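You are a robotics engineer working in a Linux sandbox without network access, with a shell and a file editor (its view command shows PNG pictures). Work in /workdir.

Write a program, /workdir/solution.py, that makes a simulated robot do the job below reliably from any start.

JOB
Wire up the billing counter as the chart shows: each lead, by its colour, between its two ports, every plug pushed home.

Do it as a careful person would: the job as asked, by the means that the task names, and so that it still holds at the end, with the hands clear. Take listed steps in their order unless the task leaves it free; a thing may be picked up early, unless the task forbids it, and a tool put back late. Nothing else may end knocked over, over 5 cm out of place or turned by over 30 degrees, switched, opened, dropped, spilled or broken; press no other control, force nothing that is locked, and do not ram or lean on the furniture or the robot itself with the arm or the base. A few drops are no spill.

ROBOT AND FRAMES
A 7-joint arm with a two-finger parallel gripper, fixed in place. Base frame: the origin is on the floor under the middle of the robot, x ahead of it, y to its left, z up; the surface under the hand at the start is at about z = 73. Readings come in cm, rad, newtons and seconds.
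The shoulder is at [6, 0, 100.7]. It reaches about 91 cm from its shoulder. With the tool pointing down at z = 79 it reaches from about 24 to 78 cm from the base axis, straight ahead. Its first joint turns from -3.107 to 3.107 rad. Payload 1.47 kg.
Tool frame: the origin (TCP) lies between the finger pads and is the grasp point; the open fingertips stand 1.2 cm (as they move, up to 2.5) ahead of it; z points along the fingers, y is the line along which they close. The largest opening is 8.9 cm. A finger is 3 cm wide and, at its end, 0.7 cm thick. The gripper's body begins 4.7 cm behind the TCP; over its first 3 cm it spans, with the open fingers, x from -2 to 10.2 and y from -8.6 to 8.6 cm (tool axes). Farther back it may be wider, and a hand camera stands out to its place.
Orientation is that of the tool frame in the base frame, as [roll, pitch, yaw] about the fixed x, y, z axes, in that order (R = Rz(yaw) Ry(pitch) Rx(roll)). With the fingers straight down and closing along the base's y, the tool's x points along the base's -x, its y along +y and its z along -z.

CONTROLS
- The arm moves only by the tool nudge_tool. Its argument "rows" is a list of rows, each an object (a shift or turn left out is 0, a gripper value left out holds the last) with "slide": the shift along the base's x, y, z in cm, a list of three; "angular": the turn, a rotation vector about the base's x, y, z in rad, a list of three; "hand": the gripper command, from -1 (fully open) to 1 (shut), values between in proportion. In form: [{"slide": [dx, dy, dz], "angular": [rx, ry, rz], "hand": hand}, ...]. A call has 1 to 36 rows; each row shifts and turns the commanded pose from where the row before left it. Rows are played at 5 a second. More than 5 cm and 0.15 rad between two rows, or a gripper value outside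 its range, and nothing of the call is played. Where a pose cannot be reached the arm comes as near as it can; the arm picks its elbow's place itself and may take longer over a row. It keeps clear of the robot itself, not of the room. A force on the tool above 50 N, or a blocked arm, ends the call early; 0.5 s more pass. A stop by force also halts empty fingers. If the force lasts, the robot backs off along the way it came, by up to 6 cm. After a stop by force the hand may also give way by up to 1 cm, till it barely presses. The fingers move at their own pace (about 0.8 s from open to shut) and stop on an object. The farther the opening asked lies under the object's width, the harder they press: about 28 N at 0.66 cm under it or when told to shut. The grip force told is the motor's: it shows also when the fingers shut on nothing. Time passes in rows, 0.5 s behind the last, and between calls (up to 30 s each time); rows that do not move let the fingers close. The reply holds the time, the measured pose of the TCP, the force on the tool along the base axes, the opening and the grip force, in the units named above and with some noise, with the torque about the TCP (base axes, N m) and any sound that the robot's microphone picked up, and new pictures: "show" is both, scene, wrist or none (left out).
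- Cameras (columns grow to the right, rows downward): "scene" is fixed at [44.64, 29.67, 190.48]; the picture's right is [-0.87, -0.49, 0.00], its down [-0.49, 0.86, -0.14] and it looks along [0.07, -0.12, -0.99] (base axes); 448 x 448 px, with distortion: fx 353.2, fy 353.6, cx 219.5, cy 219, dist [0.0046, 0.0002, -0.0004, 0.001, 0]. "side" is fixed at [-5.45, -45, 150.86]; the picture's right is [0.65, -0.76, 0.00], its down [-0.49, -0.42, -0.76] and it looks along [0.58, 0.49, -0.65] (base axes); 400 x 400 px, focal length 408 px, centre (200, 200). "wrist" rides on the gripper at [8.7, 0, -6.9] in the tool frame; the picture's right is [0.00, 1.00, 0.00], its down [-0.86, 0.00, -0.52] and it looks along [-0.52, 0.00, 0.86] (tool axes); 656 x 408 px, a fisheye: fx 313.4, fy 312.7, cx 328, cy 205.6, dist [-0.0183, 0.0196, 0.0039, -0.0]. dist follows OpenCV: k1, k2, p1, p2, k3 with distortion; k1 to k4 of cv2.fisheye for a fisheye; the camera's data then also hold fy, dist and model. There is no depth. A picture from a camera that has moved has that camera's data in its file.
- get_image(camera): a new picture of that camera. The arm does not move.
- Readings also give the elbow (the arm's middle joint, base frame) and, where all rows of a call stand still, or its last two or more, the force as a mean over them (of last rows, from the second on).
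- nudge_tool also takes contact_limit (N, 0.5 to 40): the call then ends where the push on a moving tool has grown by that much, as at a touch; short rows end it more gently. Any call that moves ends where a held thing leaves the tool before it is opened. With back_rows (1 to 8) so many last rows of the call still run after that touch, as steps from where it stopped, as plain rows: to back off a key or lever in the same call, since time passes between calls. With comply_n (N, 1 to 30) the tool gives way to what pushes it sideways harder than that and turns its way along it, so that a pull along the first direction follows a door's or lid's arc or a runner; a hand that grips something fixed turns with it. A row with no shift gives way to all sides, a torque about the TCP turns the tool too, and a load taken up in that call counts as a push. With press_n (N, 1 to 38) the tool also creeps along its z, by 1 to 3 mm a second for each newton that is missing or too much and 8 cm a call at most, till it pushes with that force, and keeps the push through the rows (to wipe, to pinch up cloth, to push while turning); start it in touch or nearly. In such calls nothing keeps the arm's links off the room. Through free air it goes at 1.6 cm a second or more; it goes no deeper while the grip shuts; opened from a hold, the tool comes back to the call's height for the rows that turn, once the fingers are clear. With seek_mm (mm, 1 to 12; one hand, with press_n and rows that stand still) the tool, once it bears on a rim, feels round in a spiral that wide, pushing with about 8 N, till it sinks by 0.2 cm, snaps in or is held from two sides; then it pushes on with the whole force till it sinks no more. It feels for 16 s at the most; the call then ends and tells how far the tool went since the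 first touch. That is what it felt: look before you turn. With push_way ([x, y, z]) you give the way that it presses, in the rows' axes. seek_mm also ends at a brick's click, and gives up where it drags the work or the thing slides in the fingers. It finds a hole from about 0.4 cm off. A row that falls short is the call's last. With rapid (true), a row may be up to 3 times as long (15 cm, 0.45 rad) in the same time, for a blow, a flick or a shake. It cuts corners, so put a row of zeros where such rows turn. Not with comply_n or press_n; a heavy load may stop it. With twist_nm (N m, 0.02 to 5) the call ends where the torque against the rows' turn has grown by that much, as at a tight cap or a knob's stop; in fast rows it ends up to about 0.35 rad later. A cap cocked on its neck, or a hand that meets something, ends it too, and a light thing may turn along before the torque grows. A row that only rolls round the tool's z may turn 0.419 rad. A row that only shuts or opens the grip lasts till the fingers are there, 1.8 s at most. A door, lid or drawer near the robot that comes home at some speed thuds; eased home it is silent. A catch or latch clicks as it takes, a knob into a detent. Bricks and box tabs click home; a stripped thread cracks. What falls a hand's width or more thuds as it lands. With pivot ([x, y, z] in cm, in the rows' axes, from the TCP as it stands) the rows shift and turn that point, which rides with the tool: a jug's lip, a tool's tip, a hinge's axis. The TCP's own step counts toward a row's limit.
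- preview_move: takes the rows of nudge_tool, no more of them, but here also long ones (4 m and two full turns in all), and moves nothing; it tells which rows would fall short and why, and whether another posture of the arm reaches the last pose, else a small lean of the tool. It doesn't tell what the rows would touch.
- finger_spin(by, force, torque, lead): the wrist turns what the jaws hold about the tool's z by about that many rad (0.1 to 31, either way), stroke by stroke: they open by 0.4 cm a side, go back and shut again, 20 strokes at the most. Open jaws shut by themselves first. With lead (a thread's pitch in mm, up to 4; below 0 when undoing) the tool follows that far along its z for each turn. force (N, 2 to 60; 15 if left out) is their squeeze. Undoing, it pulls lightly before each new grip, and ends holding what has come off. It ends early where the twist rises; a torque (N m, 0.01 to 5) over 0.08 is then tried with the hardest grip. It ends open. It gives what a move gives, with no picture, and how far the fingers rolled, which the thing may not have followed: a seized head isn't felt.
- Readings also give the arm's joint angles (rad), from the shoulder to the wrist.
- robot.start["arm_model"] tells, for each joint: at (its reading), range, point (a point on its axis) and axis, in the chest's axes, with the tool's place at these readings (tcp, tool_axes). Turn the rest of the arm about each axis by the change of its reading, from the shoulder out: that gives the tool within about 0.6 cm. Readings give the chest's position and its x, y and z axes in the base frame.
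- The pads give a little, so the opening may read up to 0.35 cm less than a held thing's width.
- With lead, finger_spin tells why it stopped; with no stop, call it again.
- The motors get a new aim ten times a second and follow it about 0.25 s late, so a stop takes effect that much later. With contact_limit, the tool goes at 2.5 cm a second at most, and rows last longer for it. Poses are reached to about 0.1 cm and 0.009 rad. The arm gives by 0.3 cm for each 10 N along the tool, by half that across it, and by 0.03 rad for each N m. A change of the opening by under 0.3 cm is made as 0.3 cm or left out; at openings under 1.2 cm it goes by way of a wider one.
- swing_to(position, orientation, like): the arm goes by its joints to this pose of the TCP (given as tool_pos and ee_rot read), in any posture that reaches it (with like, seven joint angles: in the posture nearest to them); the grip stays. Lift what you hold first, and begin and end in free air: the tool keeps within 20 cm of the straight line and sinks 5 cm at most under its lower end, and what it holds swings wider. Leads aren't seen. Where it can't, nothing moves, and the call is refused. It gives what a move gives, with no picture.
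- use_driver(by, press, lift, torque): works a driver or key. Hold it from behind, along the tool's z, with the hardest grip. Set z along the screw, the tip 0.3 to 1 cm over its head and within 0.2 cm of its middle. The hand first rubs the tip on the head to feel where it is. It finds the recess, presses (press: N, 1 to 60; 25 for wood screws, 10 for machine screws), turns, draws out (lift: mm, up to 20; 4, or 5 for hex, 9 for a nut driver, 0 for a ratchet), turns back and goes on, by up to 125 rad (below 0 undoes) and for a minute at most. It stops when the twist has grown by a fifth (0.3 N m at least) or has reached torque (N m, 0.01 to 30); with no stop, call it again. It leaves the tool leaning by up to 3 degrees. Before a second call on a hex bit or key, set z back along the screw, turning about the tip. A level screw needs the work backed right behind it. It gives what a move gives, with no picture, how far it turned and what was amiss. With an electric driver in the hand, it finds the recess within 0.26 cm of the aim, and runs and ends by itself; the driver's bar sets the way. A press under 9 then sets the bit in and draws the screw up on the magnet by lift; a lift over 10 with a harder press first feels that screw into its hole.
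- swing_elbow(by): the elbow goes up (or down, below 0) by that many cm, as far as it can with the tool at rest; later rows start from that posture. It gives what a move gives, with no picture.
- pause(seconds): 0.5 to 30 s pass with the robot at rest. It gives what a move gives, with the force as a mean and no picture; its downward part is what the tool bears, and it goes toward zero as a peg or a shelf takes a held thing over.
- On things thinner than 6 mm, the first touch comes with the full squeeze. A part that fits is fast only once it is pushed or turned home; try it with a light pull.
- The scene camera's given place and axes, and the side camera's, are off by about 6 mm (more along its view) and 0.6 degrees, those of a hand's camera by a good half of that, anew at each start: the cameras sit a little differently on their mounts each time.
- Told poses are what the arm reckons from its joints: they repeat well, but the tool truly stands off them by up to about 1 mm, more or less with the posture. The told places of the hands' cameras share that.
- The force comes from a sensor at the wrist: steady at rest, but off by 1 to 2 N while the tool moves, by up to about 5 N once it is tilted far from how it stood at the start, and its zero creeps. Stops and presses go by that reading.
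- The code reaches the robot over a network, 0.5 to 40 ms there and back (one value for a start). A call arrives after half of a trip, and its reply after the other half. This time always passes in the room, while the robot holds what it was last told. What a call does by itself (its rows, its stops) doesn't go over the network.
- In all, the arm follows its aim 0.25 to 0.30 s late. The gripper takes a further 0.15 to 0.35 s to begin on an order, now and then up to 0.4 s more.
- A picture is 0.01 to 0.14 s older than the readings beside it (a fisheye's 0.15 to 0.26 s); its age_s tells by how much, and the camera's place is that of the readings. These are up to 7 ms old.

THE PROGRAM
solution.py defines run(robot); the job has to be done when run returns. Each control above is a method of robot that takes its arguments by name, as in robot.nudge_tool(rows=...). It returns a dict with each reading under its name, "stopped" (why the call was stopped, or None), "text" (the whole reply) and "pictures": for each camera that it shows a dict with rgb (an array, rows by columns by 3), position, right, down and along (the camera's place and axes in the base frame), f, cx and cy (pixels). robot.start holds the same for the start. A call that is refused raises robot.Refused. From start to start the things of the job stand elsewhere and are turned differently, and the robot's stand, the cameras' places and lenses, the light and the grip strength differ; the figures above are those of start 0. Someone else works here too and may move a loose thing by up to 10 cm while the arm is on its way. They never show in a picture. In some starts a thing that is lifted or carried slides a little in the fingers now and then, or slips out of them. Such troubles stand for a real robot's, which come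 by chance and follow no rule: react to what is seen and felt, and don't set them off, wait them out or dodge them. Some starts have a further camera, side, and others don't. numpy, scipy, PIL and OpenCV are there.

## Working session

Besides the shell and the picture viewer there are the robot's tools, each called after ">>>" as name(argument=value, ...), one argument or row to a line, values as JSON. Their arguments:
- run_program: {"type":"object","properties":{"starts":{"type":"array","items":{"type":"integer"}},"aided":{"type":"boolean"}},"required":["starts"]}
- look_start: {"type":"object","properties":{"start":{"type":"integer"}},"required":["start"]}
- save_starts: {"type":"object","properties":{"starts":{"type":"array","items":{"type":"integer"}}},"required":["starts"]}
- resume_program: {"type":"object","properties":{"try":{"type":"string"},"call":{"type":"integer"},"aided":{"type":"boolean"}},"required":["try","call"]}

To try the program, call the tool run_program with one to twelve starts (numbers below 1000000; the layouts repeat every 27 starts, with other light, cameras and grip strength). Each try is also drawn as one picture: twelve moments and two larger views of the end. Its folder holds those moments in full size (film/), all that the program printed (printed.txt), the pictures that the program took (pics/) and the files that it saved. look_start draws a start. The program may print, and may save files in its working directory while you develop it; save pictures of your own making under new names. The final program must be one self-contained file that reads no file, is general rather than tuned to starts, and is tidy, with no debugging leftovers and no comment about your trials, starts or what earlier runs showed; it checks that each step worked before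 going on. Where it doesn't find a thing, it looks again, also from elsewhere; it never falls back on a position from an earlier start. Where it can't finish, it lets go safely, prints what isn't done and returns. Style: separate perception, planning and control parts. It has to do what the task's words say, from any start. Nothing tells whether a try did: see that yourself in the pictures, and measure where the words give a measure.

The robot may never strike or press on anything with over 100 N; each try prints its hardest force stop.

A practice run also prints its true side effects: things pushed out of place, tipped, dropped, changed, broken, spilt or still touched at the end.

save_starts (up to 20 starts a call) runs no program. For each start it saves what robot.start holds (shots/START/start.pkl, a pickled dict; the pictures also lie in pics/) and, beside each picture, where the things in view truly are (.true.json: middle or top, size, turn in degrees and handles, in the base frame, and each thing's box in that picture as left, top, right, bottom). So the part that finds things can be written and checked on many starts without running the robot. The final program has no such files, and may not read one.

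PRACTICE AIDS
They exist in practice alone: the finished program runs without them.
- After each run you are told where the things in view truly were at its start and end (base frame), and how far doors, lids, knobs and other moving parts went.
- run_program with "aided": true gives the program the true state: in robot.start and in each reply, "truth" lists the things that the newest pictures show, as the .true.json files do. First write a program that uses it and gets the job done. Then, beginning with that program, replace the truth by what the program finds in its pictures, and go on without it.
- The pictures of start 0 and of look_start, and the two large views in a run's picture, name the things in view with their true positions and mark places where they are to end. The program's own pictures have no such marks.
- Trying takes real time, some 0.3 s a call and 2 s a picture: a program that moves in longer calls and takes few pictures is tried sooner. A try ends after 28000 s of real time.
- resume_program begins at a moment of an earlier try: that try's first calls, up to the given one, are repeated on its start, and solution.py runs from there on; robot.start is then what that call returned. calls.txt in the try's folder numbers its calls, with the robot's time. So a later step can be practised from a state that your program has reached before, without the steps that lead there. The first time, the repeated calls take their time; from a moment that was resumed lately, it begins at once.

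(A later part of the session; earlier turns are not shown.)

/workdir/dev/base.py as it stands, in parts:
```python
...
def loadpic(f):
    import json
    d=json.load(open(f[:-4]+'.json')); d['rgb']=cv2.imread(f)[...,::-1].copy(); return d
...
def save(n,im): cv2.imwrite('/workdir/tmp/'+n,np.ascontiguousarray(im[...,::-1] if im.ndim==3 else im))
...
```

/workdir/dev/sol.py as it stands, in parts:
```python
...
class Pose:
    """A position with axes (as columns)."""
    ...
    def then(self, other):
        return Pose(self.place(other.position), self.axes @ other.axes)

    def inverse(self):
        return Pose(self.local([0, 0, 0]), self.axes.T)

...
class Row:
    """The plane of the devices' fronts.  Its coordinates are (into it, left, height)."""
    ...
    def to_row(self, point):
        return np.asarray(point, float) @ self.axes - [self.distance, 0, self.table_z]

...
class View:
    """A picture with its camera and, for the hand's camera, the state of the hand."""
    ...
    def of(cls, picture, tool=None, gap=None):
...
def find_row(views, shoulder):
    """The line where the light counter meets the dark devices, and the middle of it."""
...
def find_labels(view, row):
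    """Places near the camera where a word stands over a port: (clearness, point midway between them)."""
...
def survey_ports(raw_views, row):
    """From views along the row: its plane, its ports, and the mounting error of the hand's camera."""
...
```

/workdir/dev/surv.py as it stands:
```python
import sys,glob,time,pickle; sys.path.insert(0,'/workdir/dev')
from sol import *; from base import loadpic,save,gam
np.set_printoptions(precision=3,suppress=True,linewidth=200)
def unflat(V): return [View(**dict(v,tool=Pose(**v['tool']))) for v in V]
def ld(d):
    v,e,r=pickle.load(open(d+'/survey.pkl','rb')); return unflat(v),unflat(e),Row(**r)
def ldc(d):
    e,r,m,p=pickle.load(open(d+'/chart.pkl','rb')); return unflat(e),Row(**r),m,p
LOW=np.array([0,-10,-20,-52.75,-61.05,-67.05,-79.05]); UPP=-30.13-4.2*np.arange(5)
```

```bash
cd /workdir; ls; ls runs 2>/dev/null | tail -20; cat dev/sm.py | head -50; cat dev/base.py; cat dev/kv.py
```

```text
dev
pics
runs
shots
solution.py
src
start0
tmp
016_start0
017_start0
017_start1
017_start2
017_start4
018_start0
018_start1
018_start4
019_start1
020_start0
020_start1
020_start4
021_start10
021_start12
021_start13
021_start14
021_start3
021_start5
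021_start6
021_start9
import sys,glob,re
# one line per start: sequence of tries
for d in sorted(glob.glob(f'/workdir/runs/{sys.argv[1]}_start*'),key=lambda d:int(d.split('start')[1])):
    try: L=open(d+'/log.txt').read().split('\n')
    except: print(d,'no log'); continue
    out=[]; chk=False; dev=[]
    for l in L:
        if l.startswith('survey'): out.append('S'+l.split(']')[1].split('[')[0].strip().replace(' ','/'))
        if l.startswith('socket'): out.append(' '+l.split()[1][:2]); chk='check' in l
        if l.startswith('  aside'): out.append('~')
        if l.startswith('  held'): out.append('.' if abs(float(l.split('drop')[1].split()[0]))<.25 else '%')
        if l.startswith('  out') and 'seek' in l: out.append('s')
        if l.startswith('  out') and 'SNAP' in l: out.append(str(round(sum(float(x)**2 for x in l.split('[')[2].split(']')[0].split())**.5)))
        if l.startswith('  seated'):
            w=l.split(); ok=float(w[2])>.55
            out.append(('' if chk else '+') if ok else '-')
            if chk and ok: dev.append((float(w[1])-float(w[4]),float(w[2])))
        if 'heard' in l:
            for h in re.findall(r"heard: ([^']*)",l):
                if h!='snap': out.append('<'+h+'>')
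        if l.startswith('NOTE'): out.append('{'+l[5:]+'}')
        if l.startswith('TROUBLE'): out.append('!('+' '.join(l.split()[-3:])+')')
    print(d.split('start')[1],''.join(out), f'[{min(dev)[0]:.2f} {max(dev)[0]:.2f} f{min(f for _,f in dev):.2f}]' if dev else '')
import numpy as np, cv2, math
from scipy.spatial.transform import Rotation as Rot
def unit(v):
    v=np.asarray(v,float); return v/np.linalg.norm(v)
def rpy(r): return Rot.from_euler('xyz',r).as_matrix()
def to_rpy(R): return Rot.from_matrix(R).as_euler('xyz')
def tool_R(heading,tilt=0.0):
    """fingers down, leaning forward by tilt; camera behind"""
    f=np.array([math.cos(heading),math.sin(heading),0]); up=np.array([0,0,1.]); l=np.cross(up,f)
    z=f*math.sin(tilt)-up*math.cos(tilt); return np.column_stack([np.cross(l,z),l,z])
class Arm:
    def __init__(s,start):
        m=start['arm_model']; s.at=np.array(m['at']); s.rng=np.array(m['range'])
        C=np.array(start['chest axes']).T; c=np.array(start['chest position'])
        s.pt=np.array(m['point'])@C.T+c; s.ax=np.array([unit(a) for a in m['axis']])@C.T
        s.tcp=C@np.array(m['tcp'])+c; s.R=Rot.from_matrix(C@np.array(m['tool_axes']).T).as_matrix()
    def fk(s,q):
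        R=np.eye(3); t=np.zeros(3); P=[];A=[]
        for i in range(7):
            P.append(R@s.pt[i]+t); A.append(R@s.ax[i])
            Ri=cv2.Rodrigues(s.ax[i]*(q[i]-s.at[i]))[0]
            t=R@(s.pt[i]-Ri@s.pt[i])+t; R=R@Ri
        return R@s.tcp+t,R@s.R,np.array(P),np.array(A)
    def ik(s,p,R,q0,w=None,it=60):
        q=np.array(q0,float)
        for k in range(it):
            t,Rt,P,A=s.fk(q)
            e=np.r_[(p-t)/30,cv2.Rodrigues(R@Rt.T)[0].ravel()]
            if np.linalg.norm(e)<1e-4: return q
            J=np.vstack([np.cross(A,t-P).T/30,A.T])
            d=J.T@np.linalg.solve(J@J.T+1e-4*np.eye(6),e)
            q=q+d*min(1,0.4/np.abs(d).max())
        return None
class Cam:
    def __init__(s,pic):
        s.rgb=pic.get('rgb'); s.p=np.array(pic['position'],float)
        s.R=Rot.from_matrix(np.column_stack([pic['right'],pic['down'],pic['along']])).as_matrix()
        s.f=np.array([pic['f'],pic.get('fy',pic['f'])]); s.c=np.array([pic['cx'],pic['cy']])
        s.model=pic.get('model'); s.k=np.array(pic.get('dist',[0]*5),float)
    def project(s,P):
        P=np.asarray(P,float); X=(P-s.p)@s.R
        if s.model=='fisheye':
            r=np.hypot(X[...,0],X[...,1])+1e-12; t=np.arctan2(r,X[...,2]); t2=t*t; k=s.k
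            d=t*(1+t2*(k[0]+t2*(k[1]+t2*(k[2]+t2*k[3]))))
            return X[...,:2]*(d/r)[...,None]*s.f+s.c
        x=X[...,:2]/X[...,2:]; r2=(x**2).sum(-1,keepdims=True)
        return x*(1+s.k[0]*r2+s.k[1]*r2*r2)*s.f+s.c
    def ray(s,uv):
        x=(np.asarray(uv,float)-s.c)/s.f
        if s.model=='fisheye':
            d=np.linalg.norm(x,axis=-1)+1e-12; t=d.copy(); k=s.k
            for _ in range(8):
                t2=t*t; t=d/(1+t2*(k[0]+t2*(k[1]+t2*(k[2]+t2*k[3]))))
            v=np.concatenate([x*(np.sin(t)/d)[...,None],np.cos(t)[...,None]],-1)
        else:
            v=np.concatenate([x,np.ones_like(x[...,:1])],-1); v/=np.linalg.norm(v,axis=-1,keepdims=True)
        return v@s.R.T
    def on_z(s,uv,z):
        r=s.ray(uv); return s.p+r*((z-s.p[2])/r[...,2])[...,None]
    def warp(s,o,u,v,nu,nv):
        I,J=np.meshgrid(np.arange(nu),np.arange(nv))
        uv=s.project(np.array(o)+I[...,None]*np.array(u)+J[...,None]*np.array(v)).astype(np.float32)
        return cv2.remap(s.rgb,uv[...,0],uv[...,1],cv2.INTER_CUBIC)
class Mover:
    def __init__(s,robot):
        s.r=robot; s.last=robot.start; s.arm=Arm(robot.start) if 'arm_model' in robot.start else None
    @property
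    def p(s): return np.array(s.last['tool_pos'])
    @property
    def R(s): return rpy(s.last['ee_rot'])
    @property
    def q(s): return np.array(s.last['joint angles'])
    def rows(s,p,R,step=4.0,turn=0.13):
        d=np.array(p)-s.p; w=Rot.from_matrix(R@s.R.T).as_rotvec()
        n=max(1,math.ceil(np.linalg.norm(d)/step),math.ceil(np.linalg.norm(w)/turn))
        return [dict(slide=(d/n).tolist(),angular=(w/n).tolist()) for _ in range(n)]
    def go(s,p,R=None,hand=None,step=4.0,**kw):
        rows=s.rows(p,s.R if R is None else R,step)
        if hand is not None: rows[0]['hand']=hand
        for i in range(0,len(rows),36):
            s.last=s.r.nudge_tool(rows=rows[i:i+36],**kw)
        s.log('go',p); return s.last
    def nudge(s,rows,**kw):
        s.last=s.r.nudge_tool(rows=rows,**kw); s.log('nudge'); return s.last
    def swing(s,p,R,like=None):
        kw={} if like is None else dict(like=[float(x) for x in like])
        s.last=s.r.swing_to(position=[float(x) for x in p],orientation=to_rpy(R).tolist(),**kw); s.log('swing',p)
    def log(s,what,p=None):
        l=s.last; print(what,None if p is None else np.round(p,2),'t',l['time_s'],'pos',l['tool_pos'],'rot',l['ee_rot'],'F',l['force'],'gap',l['finger_gap'],l['grasp_force'],'q',l['joint angles'],l['stopped'])
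    def snap(s,cam='wrist'):
        r=s.r.get_image(camera=cam); return r['pictures'][cam]
def loadpic(f):
    import json
    d=json.load(open(f[:-4]+'.json')); d['rgb']=cv2.imread(f)[...,::-1].copy(); return d
def gam(im,g=0.7): return (255*(np.clip(im,0,255)/255.)**g).astype(np.uint8)
def save(n,im): cv2.imwrite('/workdir/tmp/'+n,np.ascontiguousarray(im[...,::-1] if im.ndim==3 else im))
def fwd(h): return np.array([math.cos(h),math.sin(h),0.])
def hand_for(gap): return float(np.clip(1-gap/4.45,-1,1))
from surv import *
from t_plug import draw
# kv.py cols scale run:k ...   shows kept views
cols,sc=int(sys.argv[1]),float(sys.argv[2]); ims=[]
for a in sys.argv[3:]:
    run,ks=a.split(':')
    for k in ks.split(','):
        if k.startswith('p'):
            f=glob.glob(f'/workdir/runs/{run}/pics/{int(k[1:]):03d}_*.png')[0]; im=gam(cv2.imread(f)[...,::-1]); im=cv2.resize(im,(int(656*sc),int(408*sc)),interpolation=cv2.INTER_CUBIC)
        else:
            f=glob.glob(f'/workdir/runs/{run}/k{int(k):03d}_*.pkl')[0]; o=kept(f); v=o[0]
            im=cv2.resize(gam(v.rgb),(int(656*sc),int(408*sc)),interpolation=cv2.INTER_CUBIC)
            for p in o[1:]:
                if isinstance(p,Plug): draw(im,v,p,sc)
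                if isinstance(p,Grasp):
                    for lo,hi in finger_boxes(p.opening)[:2]:
                        q=v.project(p.tool.place([[lo[0],lo[1],hi[2]],[hi[0],lo[1],hi[2]],[hi[0],hi[1],hi[2]],[lo[0],hi[1],hi[2]]]))*sc
                        cv2.polylines(im,[np.int32(q)],True,(0,255,255) if p.direct else (255,0,255),1,cv2.LINE_AA)
        im=np.ascontiguousarray(im[::-1,::-1]); cv2.putText(im,f'{run} {k}',(5,15),0,0.5,(255,255,0),1); ims.append(im)
while len(ims)%cols: ims.append(ims[0]*0)
save('s.png',np.vstack([np.hstack(ims[i:i+cols]) for i in range(0,len(ims),cols)]))
```

```bash
cd /workdir; ls runs/021_start3 runs/021_start3/pics | head -60; cat runs/021_start3/pics/002_wrist.json; head -40 runs/021_start3/log.txt | cut -c1-170; head -c 1500 runs/021_start3/calls.txt
```

```text
runs/021_start3:
calls.txt
film
film.png
log.txt
pics
printed.txt
solution.py

runs/021_start3/pics:
000_scene.json
000_scene.png
000_side.json
000_side.png
000_wrist.json
000_wrist.png
003_wrist.json
003_wrist.png
005_wrist.json
005_wrist.png
006_wrist.json
006_wrist.png
007_wrist.json
007_wrist.png
009_wrist.json
009_wrist.png
010_wrist.json
010_wrist.png
015_wrist.json
015_wrist.png
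016_wrist.json
016_wrist.png
017_wrist.json
017_wrist.png
019_wrist.json
019_wrist.png
020_wrist.json
020_wrist.png
021_wrist.json
021_wrist.png
023_wrist.json
023_wrist.png
024_wrist.json
024_wrist.png
028_wrist.json
028_wrist.png
032_wrist.json
032_wrist.png
034_wrist.json
034_wrist.png
035_wrist.json
035_wrist.png
037_wrist.json
037_wrist.png
038_wrist.json
038_wrist.png
039_wrist.json
039_wrist.png
041_wrist.json
041_wrist.png
   play 5 {} t1.7 p[ 39.97 -18.63  97.  ] q[-0.78 -0.28  0.26  2.31  0.08  1.1   2.57] F[-0.5  0.1 -0.1] g8.89  
   swing t2.8 p[ 40.01 -17.97  97.04] q[-0.5  -0.28  0.01  2.33  0.    1.1   2.65] F[ 0.  -0.3  0.1] g8.89  
   play 8 {'show': 'wrist'} t5.0 p[48.51 -3.51 88.47] q[-0.29 -0.19  0.21  2.6   0.23  0.44  2.74] F[ 0.4 -1.2  0. ] g8.89  
   play 6 {'show': 'wrist'} t7.0 p[ 48.47 -10.56  90.47] q[-0.35 -0.1   0.07  2.37  0.15  0.76  2.35] F[-0.1 -0.5 -0.1] g8.89  
   play 7 {'show': 'wrist'} t9.2 p[ 48.55 -17.42  83.05] q[-0.43  0.06  0.03  2.53 -0.43  0.25  3.02] F[ 1.3 -0.9  0.1] g8.89  
   play 8 {'show': 'wrist'} t11.5 p[ 48.51 -24.57  88.48] q[-0.59  0.03  0.01  2.35  0.5   0.52  2.43] F[ 0.5 -0.9 -0.1] g8.89  
   play 7 {'show': 'wrist'} t13.7 p[ 48.45 -31.48  88.49] q[-0.66  0.17 -0.04  2.14  0.38  0.66  2.04] F[ 0.2 -0.7  0.2] g8.89  
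   play 6 {'show': 'wrist'} t15.6 p[ 48.56 -38.55  90.44] q[-0.7   0.36 -0.09  1.77  0.21  0.96  1.84] F[ 0.  -0.4  0. ] g8.89  
   play 3 {} t16.9 p[ 39.97 -38.47  97.03] q[-0.69  0.14 -0.16  1.86  0.03  1.14  1.87] F[ 0.1 -0.1 -0.3] g8.89  
   swing t22.7 p[39.96 18.   96.99] q[ 0.48 -0.28  0.01  2.32  0.    1.1  -2.66] F[ 0.3 -0.3  0.3] g8.89  
   play 8 {'show': 'wrist'} t24.9 p[48.54  3.51 88.5 ] q[ 0.27 -0.19 -0.18  2.6  -0.23  0.43 -2.74] F[ 0.7 -1.2  0.3] g8.89  
   play 6 {'show': 'wrist'} t26.9 p[48.56 10.5  90.52] q[ 0.33 -0.1  -0.06  2.38 -0.14  0.76 -2.37] F[ 0.4 -1.1 -0.3] g8.89  
   play 6 {'show': 'wrist'} t28.9 p[48.49 17.48 82.95] q[ 0.41  0.07 -0.01  2.53  0.41  0.26 -2.99] F[-0.4 -0.9  0.2] g8.89  
   play 8 {'show': 'wrist'} t31.2 p[48.49 24.48 88.57] q[ 0.57  0.03  0.01  2.35 -0.51  0.52 -2.43] F[ 0.9 -1.3  0.1] g8.89  
   play 7 {'show': 'wrist'} t33.4 p[48.42 31.52 88.45] q[ 0.64  0.17  0.06  2.15 -0.38  0.65 -2.04] F[ 0.7 -1.2  0.2] g8.89  
   play 6 {'show': 'wrist'} t35.4 p[48.52 38.48 90.5 ] q[ 0.69  0.36  0.1   1.77 -0.22  0.96 -1.83] F[ 0.5 -0.5  0.1] g8.89  
   play 7 {'show': 'wrist'} t37.5 p[48.53 45.58 82.99] q[ 0.69  0.5   0.14  1.92 -0.22  0.41 -2.02] F[-0.5 -0.8 -0.1] g8.89  
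   play 8 {'show': 'wrist'} t39.8 p[48.44 52.43 88.44] q[ 0.92  0.67  0.09  1.41 -0.49  0.96 -2.17] F[ 0.8 -1.4 -0.3] g8.89  
   play 4 {} t48.8 p[40.08 45.05 97.09] q[ 0.71  0.33  0.25  1.62 -0.09  1.2  -2.41] F[ 0.  -0.4  0.2] g8.89  
   swing t51.3 p[40.   10.09 96.98] q[ 0.29 -0.39 -0.01  2.42 -0.    1.11 -2.85] F[-0.1  0.  -0.1] g8.89  
   play 8 {'show': 'wrist'} t54.2 p[ 39.39   9.9  117.97] q[ 0.26 -0.87  0.1   2.37 -0.15  1.04 -2.75] F[ 1.3 -1.8 -0.1] g8.89  
survey -0.001 56.37 [ 0.15 -0.   -0.53 -0.   -0.    0.  ] 14 13 []
   play 5 {} t56.0 p[40.04  9.93 97.01] q[ 0.31 -0.39 -0.03  2.42 -0.01  1.11 -2.84] F[-0.2 -0.1 -0.1] g8.89  
   swing t57.8 p[40.04 17.88 97.  ] q[ 0.49 -0.29 -0.01  2.33 -0.    1.1  -2.66] F[ 0.1 -0.1 -0.2] g8.89  
   play 8 {'show': 'wrist'} t60.8 p[48.88  0.09 88.47] q[ 0.27 -0.18 -0.27  2.59 -0.19  0.44 -2.86] F[ 0.8 -1.  -0.2] g8.89  
   play 6 {'show': 'wrist'} t62.7 p[48.84  7.08 90.54] q[ 0.32 -0.12 -0.12  2.4  -0.15  0.75 -2.44] F[ 0.5 -0.6 -0.2] g8.89  
   play 7 {'show': 'wrist'} t66.2 p[48.87 13.95 82.99] q[ 1.93 -0.4  -1.75  2.52 -0.68  0.34 -2.28] F[-0.4 -0.7 -0.2] g8.89  
   play 8 {'show': 'wrist'} t68.5 p[48.93 20.97 88.48] q[ 2.01 -0.16 -1.5   2.39 -0.75  0.56 -2.33] F[ 0.8 -1.6 -0.2] g8.89  
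   play 7 {'show': 'wrist'} t70.7 p[48.83 27.99 88.49] q[ 2.64 -0.32 -1.95  2.18 -0.78  0.77 -1.83] F[ 0.5 -1.2 -0.3] g8.89  
   play 6 {'show': 'wrist'} t72.6 p[48.93 34.94 90.47] q[ 2.94 -0.55 -2.04  1.83 -0.72  1.1  -1.56] F[ 0.4 -0.7  0.1] g8.89  
   play 6 {'show': 'wrist'} t74.6 p[48.92 42.01 83.04] q[ 2.97 -0.78 -2.07  1.93 -1.12  0.71 -1.52] F[-0.5 -0.3  0.1] g8.89  
   play 8 {'show': 'wrist'} t76.1 p[48.95 46.11 86.37] q[ 3.06 -1.29 -1.58  1.67 -1.61  1.49 -1.65] F[ 0.6 -1.2  0.2] g8.89  
1 1.7 s nudge_tool
2 2.8 s swing_to
3 5.0 s nudge_tool
4 7.0 s nudge_tool
5 9.2 s nudge_tool
6 11.5 s nudge_tool
7 13.7 s nudge_tool
8 15.6 s nudge_tool
9 16.9 s nudge_tool
10 22.7 s swing_to
11 24.9 s nudge_tool
12 26.9 s nudge_tool
13 28.9 s nudge_tool
14 31.2 s nudge_tool
15 33.4 s nudge_tool
16 35.4 s nudge_tool
17 37.5 s nudge_tool
18 39.8 s nudge_tool
19 48.8 s nudge_tool
20 51.3 s swing_to
21 54.2 s nudge_tool
22 56.0 s nudge_tool
23 57.8 s swing_to
24 60.8 s nudge_tool
25 62.7 s nudge_tool
26 66.2 s nudge_tool
27 68.5 s nudge_tool
28 70.7 s nudge_tool
29 72.6 s nudge_tool
30 74.6 s nudge_tool
31 76.1 s nudge_toolcat: runs/021_start3/pics/002_wrist.json: No such file or directory
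```

```bash
cd /workdir/dev; cat > vw.py <<'E'
from surv import *
CAM=Pose(np.array([8.7,0,-6.9]),Rotation.from_matrix(np.column_stack([[0,1,0],[-.86,0,-.52],[-.52,0,.86]])).as_matrix())
def view(f,gap=8.89):
    v=View.of(loadpic(f)); return replace(v,tool=Pose(v.position,v.axes).then(CAM.inverse()),gap=gap)
def views(run,n0,n1): return [view(f) for f in sorted(glob.glob(f'/workdir/runs/{run}/pics/*_wrist.png'))[n0:n1]]
E
cat > t1.py <<'E'
from vw import *
for run,n,row in (('021_start3',14,Row(-0.001,56.37)),('021_start9',11,None)):
    V=views(run,1,1+n)
    if row is None:
        l=[x for x in open(f'/workdir/runs/{run}/log.txt') if x.startswith('survey')]; print(l); w=l[0].split(); row=Row(float(w[1]),float(w[2]))
    for v in V: print(row.to_row(v.tool.position),[(round(c,2),*row.to_row(a)[1:].round(1).tolist()) for c,a in find_labels(v,row)])
    r,ports,m=survey_ports(V,row)
    for p in sorted(ports,key=lambda p:-r.to_row(p.centre)[1]): print(r.to_row(p.centre),p.outlines)
    save(run+'.png',np.hstack([np.clip(128+600*p.patch,0,255).astype(np.uint8) for p in sorted(ports,key=lambda p:-r.to_row(p.centre)[1])]))
E
python3 t1.py
```

```text
[-7.92  -3.47  15.526] [(1.46, 2.2, 11.2), (0.64, -17.1, 5.1), (1.33, -11.2, 5.0), (1.22, -3.1, 4.8)]
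[ -7.936 -10.503  17.558] [(1.24, -29.5, 5.0), (0.86, -3.2, 5.0), (0.9, -17.4, 4.8), (0.78, -11.3, 4.7)]
[ -7.876 -17.377  10.083] [(0.85, -17.5, 5.0), (2.14, -29.8, 4.8)]
[ -7.903 -24.522  15.527] [(0.96, -11.6, 5.0), (1.72, -29.9, 4.9), (1.38, -17.6, 4.8)]
[ -7.933 -31.438  15.582] [(2.06, -30.0, 5.0)]
[ -7.814 -38.483  17.487] [(1.09, -30.1, 4.8)]
[-7.909  3.526 15.564] [(1.89, 6.5, 11.2), (2.1, 19.2, 11.2), (1.95, 2.4, 11.2), (0.75, -11.1, 5.1), (1.24, -3.0, 4.8)]
[-7.878 10.516 17.587] [(1.87, 6.5, 11.2), (1.14, 2.4, 11.2), (2.7, 19.1, 11.2), (2.09, 10.9, 11.2), (0.58, -2.5, 4.9), (1.72, 29.3, 4.8)]
[-7.963 17.506  9.991] [(2.43, 29.4, 4.8), (0.76, 33.7, 3.1)]
[-7.965 24.536 15.625] [(1.9, 6.9, 11.3), (2.2, 11.3, 11.3), (2.17, 15.4, 11.2), (1.09, 39.3, 5.0), (2.02, 29.4, 5.0)]
[-8.025 31.57  15.494] [(1.14, 39.4, 5.0), (2.45, 29.5, 4.9), (1.02, 48.5, 4.6)]
[-7.942 38.522 17.561] [(1.17, 39.5, 4.9), (1.31, 29.6, 4.8), (0.94, 48.9, 4.8)]
[-7.937 45.617 10.044] [(1.3, 49.8, 4.7)]
[-8.048 52.491 15.5  ] [(1.52, 39.8, 5.1), (1.14, 49.9, 4.9)]
[ 0.    49.512  3.942] [0.058 0.053 0.044 0.021]
[-0.    39.511  3.928] [0.042 0.043 0.057 0.019]
[-0.    29.5    3.989] [0.066 0.076 0.044 0.03 ]
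[ 0.    19.422 10.413] [0.076 0.065 0.033 0.024]
[ 0.    15.216 10.412] [0.036 0.05  0.079 0.029]
[-0.    11.011 10.372] [0.043 0.056 0.026 0.023]
[ 0.     6.807 10.411] [0.054 0.065 0.034 0.023]
[ 0.     2.603 10.418] [0.013 0.018 0.013 0.062]
[-0.    -3.186  4.013] [0.034 0.038 0.05  0.02 ]
[  0.    -11.507   4.029] [0.046 0.051 0.064 0.029]
[ -0.    -17.504   4.028] [0.065 0.068 0.053 0.026]
[  0.    -29.486   4.025] [0.016 0.021 0.015 0.075]
['survey 0.001 61.35 [-0.24  0.02 -0.07  0.   -0.    0.  ] 11 10 []\n', "survey 0.0 61.39 [-0.22  0.09 -0.03  0.01 -0.    0.  ] 28 12 ['vid', 'mod', 'USB', 'USB', 'DC', 'mod']\n"]
[-7.295  4.162 15.529] [(2.67, 6.1, 11.5), (2.39, 1.6, 11.5), (1.34, -1.9, 11.4), (0.82, -7.9, 5.2)]
[-7.334 11.157 17.622] [(1.9, 6.1, 11.7), (2.3, 10.3, 11.6), (1.17, 2.6, 11.5), (0.99, 24.5, 5.2)]
[-7.572 18.197  9.99 ] [(0.6, 34.5, 5.3)]
[-7.651 25.26  15.571] [(1.25, 6.2, 11.5), (2.0, 10.4, 11.5), (2.08, 14.8, 11.4), (1.76, 24.6, 5.1)]
[-7.773 32.217 15.448] [(1.09, 34.7, 5.3), (1.24, 24.7, 5.2)]
[-7.831 39.186 17.653] [(0.82, 34.9, 5.5)]
[-7.975 46.182 10.068] [(1.57, 45.3, 5.1)]
[-7.23  -2.717 15.518] [(2.11, 1.5, 11.5), (1.86, -2.6, 11.4), (1.02, -8.0, 5.2), (0.57, -16.8, 4.9)]
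[-7.067 -9.812 17.576] [(0.8, -8.0, 5.1), (0.78, -15.9, 4.9)]
[ -6.862 -16.743  10.048] [(0.62, -22.4, 5.2), (1.09, -16.3, 4.9)]
[ -6.784 -23.808  15.602] [(0.61, -8.7, 5.3), (1.1, -16.4, 5.2)]
[ 0.    44.304  3.917] [0.042 0.039 0.031 0.014]
[ 0.    34.48   3.844] [0.024 0.027 0.035 0.017]
[ 0.    24.379  3.979] [0.053 0.064 0.034 0.024]
[ 0.    14.297 10.392] [0.074 0.068 0.033 0.021]
[ 0.    10.088 10.374] [0.029 0.039 0.051 0.026]
[ 0.     5.89  10.372] [0.042 0.05  0.027 0.019]
[ 0.     1.672 10.375] [0.041 0.05  0.027 0.021]
[ 0.    -2.536 10.375] [0.011 0.014 0.01  0.048]
[ 0.    -8.362  3.959] [0.025 0.03  0.028 0.014]
[  0.    -16.705   4.05 ] [0.041 0.045 0.052 0.021]
[  0.    -22.639   4.014] [0.045 0.047 0.039 0.02 ]
```

```bash
cd /workdir/dev; cat >> vw.py <<'E'
def row0(run):
    return find_row([view(f'/workdir/runs/{run}/pics/000_wrist.png'),View.of(loadpic(f'/workdir/runs/{run}/pics/000_scene.png'))],np.array([6,0,100.7]))[0]
E
cat > t1.py <<'E'
from vw import *
for run,n in (('021_start3',14),('021_start9',11)):
    V=views(run,1,1+n); row=row0(run); print(row)
    for v in V: print(row.to_row(v.tool.position),[(round(c,2),*row.to_row(a)[1:].round(1).tolist()) for c,a in find_labels(v,row)])
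    r,ports,m=survey_ports(V,row)
    for p in sorted(ports,key=lambda p:-r.to_row(p.centre)[1]): print(r.to_row(p.centre),p.outlines)
    save(run+'.png',np.hstack([np.clip(128+600*p.patch,0,255).astype(np.uint8) for p in sorted(ports,key=lambda p:-r.to_row(p.centre)[1])]))
E
python3 t1.py
```

```text
Row(heading=np.float64(0.0), distance=56.000000000000014, table_z=73.0)
[-7.554 -3.518 15.526] [(1.45, 2.0, 11.3), (0.68, -16.9, 5.4), (1.34, -11.1, 5.2), (1.12, -3.2, 5.1)]
[ -7.577 -10.552  17.558] [(1.2, -29.3, 5.4), (1.2, -3.4, 5.3), (0.81, -11.4, 5.1), (0.88, -17.4, 5.1)]
[ -7.524 -17.425  10.083] [(0.89, -17.6, 5.1), (2.04, -29.6, 5.0)]
[ -7.557 -24.571  15.527] [(1.08, -11.8, 5.2), (1.63, -29.8, 5.1), (1.31, -17.7, 5.0)]
[ -7.594 -31.487  15.582] [(1.96, -30.1, 5.2)]
[ -7.482 -38.532  17.487] [(1.05, -30.4, 5.1)]
[-7.535  3.478 15.564] [(1.86, 6.5, 11.4), (2.06, 18.7, 11.3), (1.92, 2.3, 11.3), (0.83, -10.8, 5.3), (1.33, -2.9, 5.2), (2.14, 12.2, 3.0)]
[-7.498 10.467 17.587] [(1.06, 2.9, 11.5), (1.82, 6.6, 11.4), (2.56, 18.9, 11.4), (2.01, 10.9, 11.4), (1.68, 28.9, 5.2)]
[-7.575 17.458  9.991] [(2.37, 29.1, 5.0)]
[-7.57  24.488 15.625] [(2.14, 11.5, 11.4), (2.07, 15.5, 11.4), (1.61, 8.0, 11.4), (1.23, 38.8, 5.3), (1.92, 29.2, 5.2)]
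[-7.624 31.521 15.494] [(1.3, 39.2, 5.2), (2.32, 29.5, 5.2), (1.04, 48.1, 5.0)]
[-7.534 38.473 17.561] [(1.3, 39.5, 5.3), (0.95, 48.7, 5.2), (1.26, 29.8, 5.2)]
[-7.521 45.569 10.044] [(1.33, 49.7, 4.9)]
[-7.625 52.443 15.5  ] [(1.67, 39.9, 5.4), (1.16, 49.9, 5.2)]
[ 0.    49.509  3.931] [0.058 0.053 0.042 0.021]
[ 0.    39.507  3.923] [0.042 0.044 0.057 0.02 ]
[ 0.    29.498  3.982] [0.066 0.076 0.044 0.03 ]
[ 0.    19.42  10.406] [0.076 0.065 0.033 0.024]
[ 0.    15.215 10.405] [0.036 0.05  0.079 0.029]
[ 0.    12.667  1.302] [0.041 0.039 0.042 0.028]
[ 0.    11.009 10.365] [0.043 0.056 0.026 0.023]
[ 0.     6.805 10.404] [0.053 0.064 0.035 0.023]
[ 0.     2.6   10.412] [0.013 0.018 0.013 0.063]
[ 0.    -3.187  4.011] [0.034 0.038 0.05  0.02 ]
[  0.    -11.511   4.024] [0.046 0.051 0.064 0.029]
[  0.    -17.507   4.022] [0.065 0.069 0.053 0.027]
[  0.   -29.49   4.02] [0.016 0.021 0.015 0.075]
Row(heading=np.float64(0.017453292519943295), distance=61.682609722928184, table_z=73.0)
[-7.566  3.272 15.529] [(2.63, 5.1, 11.4), (2.42, 0.5, 11.4), (1.41, -3.1, 11.2), (0.72, -8.8, 4.8)]
[-7.491 10.267 17.622] [(1.9, 5.0, 11.5), (2.35, 9.3, 11.5), (1.22, 1.6, 11.3), (0.92, 23.4, 5.2)]
[-7.613 17.309  9.99 ] [(0.68, 33.6, 5.4)]
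[-7.575 24.373 15.571] [(2.09, 9.3, 11.4), (2.1, 13.7, 11.4), (1.75, 23.6, 5.2)]
[-7.583 31.331 15.448] [(1.16, 33.6, 5.4), (1.24, 23.7, 5.3)]
[-7.526 38.3   17.653] [(0.59, 42.8, 5.8), (0.82, 34.0, 5.7)]
[-7.555 45.297 10.068] [(0.94, 43.1, 5.4)]
[-7.614 -3.607 15.518] [(2.07, 0.6, 11.4), (1.86, -3.6, 11.2), (0.86, -9.0, 4.8)]
[ -7.568 -10.704  17.576] [(0.6, -8.9, 4.6), (0.98, -17.0, 4.2)]
[ -7.478 -17.637  10.048] [(0.55, -23.6, 4.8), (1.08, -17.2, 4.5)]
[ -7.516 -24.703  15.602] [(0.81, -17.1, 4.8)]
[-0.    44.303  3.915] [0.042 0.036 0.029 0.014]
[-0.    34.478  3.842] [0.023 0.025 0.035 0.016]
[-0.    24.38   3.978] [0.053 0.063 0.034 0.024]
[ 0.    14.298 10.391] [0.074 0.068 0.034 0.021]
[ 0.    10.089 10.373] [0.029 0.039 0.051 0.026]
[-0.     5.89  10.372] [0.042 0.05  0.027 0.019]
[ 0.     1.672 10.374] [0.042 0.051 0.027 0.021]
[-0.    -2.537 10.375] [0.011 0.013 0.009 0.048]
[ 0.    -8.367  3.958] [0.025 0.03  0.028 0.014]
[ -0.    -16.711   4.05 ] [0.041 0.046 0.052 0.022]
[  0.    -22.64    4.014] [0.045 0.047 0.039 0.02 ]
```

```bash
cd /workdir; python3 dev/sm.py 021; grep -n "TROUBLE.*reach" runs/021_*/log.txt | head
```

```text
3 S14/13 
5 S14/12 pu.20+ pu.19+ bl.22+ bl~ bl.20+ ye.18+ ye.18+ gr.20+ gr.18+ re.19+ re~ re..31+ or.19+ or{pull [ 1. -1. -1.]}!(caught on something) or~!(down on something) or~ or~ or!(had been seen) or!(plug as planned) or!(plug as planned) or~ or~ ch [-0.02 0.24 f0.84]
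6 S14/12 gr.27+ gr.28+ re%!(into its port) re---.31+ re.19+ or.18+ or~ or.31+ pu.20+ pu.15+ ye.21+ ye.19+ bl.25+ bl~ bl.26+ ch [-0.19 0.15 f0.84]
9 S11/10S28/12 gr~ gr.24+ gr.12+ re.19+ re~ re.26+ or~ or.19+ or.19+ pu.25+ pu.19+ bl.18+ bl~ bl.24+ ye.25+ ye.20+ ch [-0.12 0.03 f0.85]
10 S13/12 pu.25+ pu.26+ ye.21+ ye.20+ bl~ bl.20+ bl~ bl~ bl<thud>.%32+ gr.12+ gr.26+ re.21+ re~ re.22+ or.27+ or.26+ ch [-0.09 0.08 f0.83]
12 S14/12 or.19+ or.28+ re.19+ re.19+ gr.!(into its port) gr---%17+ gr~{pull [-0.  4.  1.]}!(caught on something) gr!(down on something) gr~ pu.27+ pu%!(into its port) pu---~ pu%!(into its port) ye.18+ ye~ ye.17+ bl~ bl~ bl.21+ bl~{pull [ 0.  0. -0.]}!(caught on something) bl!(plug as planned) bl!(can be reached) gr.!(into its port) gr---~ gr.!(into its port) pu---!(the arm's reach) pu!(the arm's reach) pu.28+ bl!(can be reached) bl~ bl.17+ gr---~ gr.!(into its port) gr---.19+ ch [-0.08 0.20 f0.87]
13 S14/12 gr.18+ gr.27+ re.26+ re.25+ or.24+ or.20+ pu.20+ pu.16+ ye.19+ ye.20+ bl~ bl~ bl~ bl.s26+ bl.27+ ch [-0.14 0.03 f0.88]
14 S14/12 gr.27+ gr.20+ re.19+ re.19+ or.21+ or~ or.27+ pu.19+ pu.25+ bl.28+ bl~ bl~ bl.23+ ye.22+ ye.19+ ch [-0.09 0.06 f0.86]
runs/021_start12/log.txt:615:TROUBLE no blue plug can be reached
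runs/021_start12/log.txt:717:TROUBLE a pose was out of the arm's reach
runs/021_start12/log.txt:724:TROUBLE a pose was out of the arm's reach
runs/021_start12/log.txt:763:TROUBLE no blue plug can be reached
```

```bash
cd /workdir; sed -n 700,735p runs/021_start12/log.txt | cut -c1-200; grep -n thud runs/021_start10/log.txt | cut -c1-250
```

```text
   play 5 {'show': 'wrist'} t1288.0 p[28.61 57.42 90.5 ] q[ 1.25  0.34 -0.02  1.92 -0.31  0.55 -2.46] F[ 0.3 -0.4  0. ] g2.88  
  seated -0.4 0.0 purple 0.0 k 119
   play 4 {} t1289.6 p[16.93 45.8  97.  ] q[ 1.23  0.    0.11  2.03 -0.    1.11 -2.59] F[ 0.4 -0.5  0. ] g2.88  
   swing t1290.5 p[15.85 46.81 96.99] q[ 1.24  0.03  0.13  2.   -0.01  1.12 -2.56] F[ 0.4 -0.3  0.2] g2.88  
   play 4 {'show': 'wrist'} t1292.7 p[15.86 46.91 96.98] q[ 1.24  0.04  0.13  1.99 -0.01  1.12 -2.56] F[ 0.2 -0.4  0. ] g8.88  
  plug [-10.69  22.01] 0.96 0.86 cord 26 -> 24 direct cost 4.0 at -0.6 w1.8 o3.4 side -1 tilt 0.25 k 120
   swing t1300.8 p[16.51 46.22 96.96] q[ 1.16  0.01  0.19  2.02 -0.01  1.1   2.99] F[ 0.2 -0.5 -0.2] g8.88  
   play 4 {} t1303.2 p[23.29 53.02 89.05] q[1.05 0.24 0.18 2.04 0.14 0.65 2.52] F[ 0.2 -0.6  0.1] g3.44  
   play 5 {'contact_limit': 5.0, 'show': 'wrist'} t1307.3 p[23.94 53.65 81.97] q[1.06 0.4  0.17 2.05 0.12 0.48 2.5 ] F[ 0.4 -0.6  0. ] g3.44  
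  plug [-10.68  22.  ] 0.96 0.92 cord 26 -> 24 direct cost 4.0 at -0.6 w1.8 o3.4 side -1 tilt 0.25 k 121
   play 1 {'contact_limit': 10} t1309.4 p[24.07 53.73 78.89] q[1.06 0.46 0.17 2.06 0.13 0.4  2.49] F[ 0.2 -0.5  0.1] g3.44  
   play 5 {'contact_limit': 6} t1311.2 p[24.07 53.73 75.94] q[1.06 0.54 0.17 2.06 0.14 0.34 2.47] F[ 0.2 -0.5 -0.1] g3.44  
   play 1 {} t1312.6 p[24.07 53.73 75.94] q[1.06 0.54 0.17 2.06 0.14 0.34 2.47] F[ 0.3 -0.5  0.3] g1.8  
   play 2 {'contact_limit': 6.0} t1314.0 p[23.98 53.7  78.02] q[1.06 0.48 0.17 2.06 0.14 0.39 2.48] F[ 0.3 -0.5 -0.5] g1.8  
   play 5 {'contact_limit': 6.0} t1318.3 p[24.04 53.75 87.19] q[1.06 0.3  0.16 2.03 0.13 0.6  2.51] F[ 0.1 -0.5 -0.4] g1.8  
   play 8 {'contact_limit': 6.0} t1320.5 p[23.34 56.82 87.18] q[ 2.13  0.58 -0.94  1.9   0.58  0.71  3.06] F[ 0.  -0.5 -0.3] g1.8  
   play 2 {'contact_limit': 6.0} t1321.3 p[23.34 56.83 87.19] q[ 2.13  0.58 -0.94  1.9   0.58  0.71  3.06] F[ 0.  -0.2 -0.3] g1.8  
TROUBLE a pose was out of the arm's reach
   play 1 {'contact_limit': 5.0} t1322.1 p[23.34 56.82 87.18] q[ 2.13  0.58 -0.94  1.9   0.58  0.71  3.06] F[ 0.1 -0.2 -0.2] g1.8  
   play 12 {'contact_limit': 5.0} t1327.1 p[23.31 56.83 76.14] q[ 1.92  0.73 -0.65  1.92  0.73  0.47  2.97] F[ 0.2 -0.4  0. ] g1.8  
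   play 1 {} t1328.3 p[23.31 56.83 76.14] q[ 1.92  0.73 -0.65  1.92  0.73  0.47  2.97] F[ 0.2 -0.3  0.4] g3.0  
socket purple 1 try 5 1328.3
   play 3 {'contact_limit': 5.0} t1333.6 p[23.3  56.83 87.98] q[ 2.15  0.57 -0.96  1.9   0.59  0.72  3.06] F[ 0.3 -0.4  0.1] g3.0  
   play 1 {'contact_limit': 5.0} t1334.5 p[23.3  56.83 88.16] q[ 2.15  0.56 -0.97  1.9   0.59  0.73  3.06] F[ 0.2 -0.3  0. ] g3.0  
TROUBLE a pose was out of the arm's reach
socket purple 1 try 6 1334.5
   play 5 {} t1336.1 p[14.68 48.13 97.07] q[ 2.45  0.13 -1.1   1.96  0.12  1.13  2.9 ] F[ 0.3 -0.5  0. ] g3.0  
   swing t1343.0 p[17.91 44.79 96.97] q[ 1.71 -0.02 -0.39  2.06 -0.01  1.11 -2.61] F[ 0.1 -0.4 -0.1] g3.0  
   play 4 {'show': 'wrist'} t1345.2 p[17.91 44.78 96.98] q[ 1.71 -0.02 -0.4   2.06 -0.01  1.11 -2.61] F[ 0.4 -0.5  0. ] g8.88  
  plug [-8.21 23.71] 0.56 0.84 cord 26 -> 24 direct cost 1.7 at -0.6 w1.8 o3.4 side 1 tilt 0.25 k 122
   play 6 {} t1348.7 p[23.36 56.08 89.08] q[ 0.81  0.35  0.49  1.95 -0.23  0.64 -3.06] F[ 0.1 -0.3  0.2] g3.48  
   play 5 {'contact_limit': 5.0, 'show': 'wrist'} t1352.8 p[24.06 56.59 81.85] q[ 0.81  0.51  0.46  1.96 -0.39  0.5  -2.96] F[ 0.2 -0.8  0.1] g3.48  
  plug [-8.22 23.75] 0.56 0.91 cord 26 -> 24 direct cost 1.7 at -0.6 w1.8 o3.4 side 1 tilt 0.25 k 123
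   play 1 {'contact_limit': 10} t1354.9 p[24.03 56.71 78.99] q[ 0.79  0.58  0.48  1.95 -0.5   0.45 -2.88] F[ 0.3 -0.5  0.2] g3.48  
   play 6 {'contact_limit': 6} t1356.7 p[24.1  56.77 75.89] q[ 0.83  0.65  0.43  1.94 -0.55  0.4  -2.86] F[ 0.4 -0.4  0.1] g3.48  
   play 2 {} t1357.7 p[24.08 56.65 75.96] q[ 0.81  0.65  0.45  1.93 -0.54  0.41 -2.87] F[ 0.2 -0.6  0.1] g3.48  
263:   play 3 {} t469.9 p[39.94 30.45 97.08] q[ 0.82 -0.05 -0.09  2.08 -0.01  1.1  -2.04] F[-0.4  0.3 -0.1] g1.63  ['heard: thud']
```

```bash
cd /workdir; sed -n 240,270p runs/021_start10/log.txt | cut -c1-200
```

```text
   play 4 {'show': 'wrist'} t430.6 p[40.01 44.98 96.98] q[ 0.94  0.32 -0.02  1.62  0.01  1.2  -2.22] F[ 0.   0.  -0.2] g8.88  
  plug [-8.51 41.49] -0.39 0.91 cord 26 -> 24 ASIDE cost 12.3 at -7.4 w0.4 o1.6 side 1 tilt 0.00 k 41
   play 4 {} t434.0 p[45.75 43.77 89.09] q[ 0.86  0.47 -0.04  1.63  0.02  1.03 -2.23] F[-0.2  0.1 -0.1] g3.56  
   play 5 {'contact_limit': 5.0, 'show': 'wrist'} t438.2 p[45.8  43.67 81.44] q[ 0.88  0.58 -0.05  1.69  0.04  0.87 -2.24] F[-0.1  0.1  0.1] g3.56  
  plug [-8.42 41.46] -0.41 0.89 cord 26 -> 24 ASIDE cost 13.2 at -10.1 w0.4 o1.6 side 1 tilt 0.00 k 42
   play 6 {'contact_limit': 5.0, 'show': 'wrist'} t440.8 p[42.86 43.67 81.55] q[ 0.86  0.51  0.01  1.8  -0.01  0.82 -2.45] F[ 0.1  0.1 -0.4] g3.56  
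  plug [-8.54 41.47] -0.44 0.91 cord 26 -> 24 ASIDE cost 12.7 at -8.3 w0.4 o1.6 side 1 tilt 0.00 k 43
  aside to [-8.   25.06  0.65] -0.42
   play 1 {'contact_limit': 10} t443.3 p[44.8  43.77 78.59] q[ 0.85  0.61 -0.01  1.74  0.01  0.8  -2.37] F[-0.3  0.2 -0.1] g1.56  
   play 6 {'contact_limit': 6} t445.0 p[44.89 43.83 75.54] q[ 0.85  0.67 -0.    1.74  0.    0.74 -2.36] F[-0.4 -0.3  0.9] g1.56  
   play 2 {} t446.0 p[44.71 43.82 75.53] q[ 0.85  0.67 -0.    1.74  0.    0.73 -2.35] F[ 0.  -0.1  0.1] g1.56  
   play 2 {} t446.9 p[44.72 43.83 75.53] q[ 0.85  0.67 -0.    1.74  0.    0.73 -2.35] F[-0.1  0.1 -0.1] g1.56  
   play 2 {} t447.9 p[44.91 43.82 75.54] q[ 0.87  0.67 -0.03  1.74  0.04  0.74 -2.39] F[0.1 0.2 0.3] g1.56  
   play 1 {} t449.0 p[44.85 43.83 75.47] q[ 0.87  0.67 -0.03  1.74  0.04  0.73 -2.38] F[ 0.4 -0.1  0.5] g0.37  
   play 2 {'contact_limit': 6.0} t450.6 p[43.3  43.85 77.51] q[ 0.89  0.6  -0.03  1.78  0.02  0.75 -2.35] F[ 0.   0.  -0.4] g0.37  
   play 1 {'contact_limit': 6.0} t451.7 p[43.28 43.87 79.06] q[ 0.89  0.57 -0.03  1.78  0.02  0.79 -2.35] F[-0.2  0.2 -0.6] g0.37  
   play 7 {'contact_limit': 6.0} t457.8 p[47.04 30.46 79.08] q[ 0.75  0.4  -0.12  2.08  0.07  0.67 -2.2 ] F[-0.1  0.6 -0.2] g0.37  
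   play 1 {'contact_limit': 6.0} t458.6 p[47.01 30.43 78.51] q[ 0.75  0.41 -0.12  2.08  0.07  0.66 -2.2 ] F[-0.2  0.5 -0.1] g0.37  
   play 4 {'show': 'wrist'} t459.9 p[47.   30.43 78.54] q[ 0.75  0.41 -0.12  2.08  0.07  0.66 -2.2 ] F[-0.2  0.7 -0.2] g0.37  
   play 4 {'contact_limit': 5} t461.6 p[47.   30.54 75.85] q[ 0.78  0.47 -0.14  2.08  0.11  0.59 -2.22] F[-0.2  0.1  2.6] g0.37  
   play 1 {} t462.7 p[47.01 30.53 75.84] q[ 0.78  0.47 -0.14  2.08  0.12  0.59 -2.23] F[-0.2  0.2  3.5] g1.63  
socket blue 1 try 3 462.7
   play 3 {'contact_limit': 5.0} t468.6 p[46.96 30.49 88.83] q[ 0.77  0.22 -0.14  2.    0.04  0.92 -2.17] F[-0.3  0.6 -0.5] g1.63  
   play 3 {} t469.9 p[39.94 30.45 97.08] q[ 0.82 -0.05 -0.09  2.08 -0.01  1.1  -2.04] F[-0.4  0.3 -0.1] g1.63  ['heard: thud']
   swing t471.0 p[39.99 38.51 96.99] q[ 0.86  0.15 -0.02  1.85  0.01  1.14 -2.3 ] F[ 0.1  0.1 -0.4] g1.63  
   play 4 {'show': 'wrist'} t473.2 p[40.  38.5 97. ] q[ 0.86  0.14 -0.02  1.85  0.01  1.14 -2.3 ] F[-0.3  0.2 -0.2] g8.88  
  plug [-23.28  45.76] 1.88 0.91 cord 22 -> 24 direct cost 3.9 at -0.6 w2.2 o3.8 side -1 tilt 0.25 k 45
   swing t481.0 p[40.   44.57 97.  ] q[ 0.95  0.3  -0.04  1.64  0.01  1.2   2.98] F[-0.1  0.2 -0.1] g8.88  
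   play 8 {} t484.0 p[38.52 44.6  89.08] q[0.78 0.26 0.1  1.98 0.26 0.77 1.97] F[0.2 0.4 0. ] g3.84  
   play 5 {'contact_limit': 5.0, 'show': 'wrist'} t488.0 p[38.4  44.56 81.92] q[0.78 0.39 0.12 2.03 0.29 0.61 1.92] F[-0.2  0.1 -0.2] g3.84  
  plug [-23.58  45.82] -1.36 0.73 cord 0 -> 24 direct cost 1.4 at -0.6 w2.2 o3.8 side 1 tilt 0.25 k 46
```

```bash
cd /workdir/dev; python3 kv.py 2 0.9 021_start10:43,44,45,46
```

```text
(no output)
```

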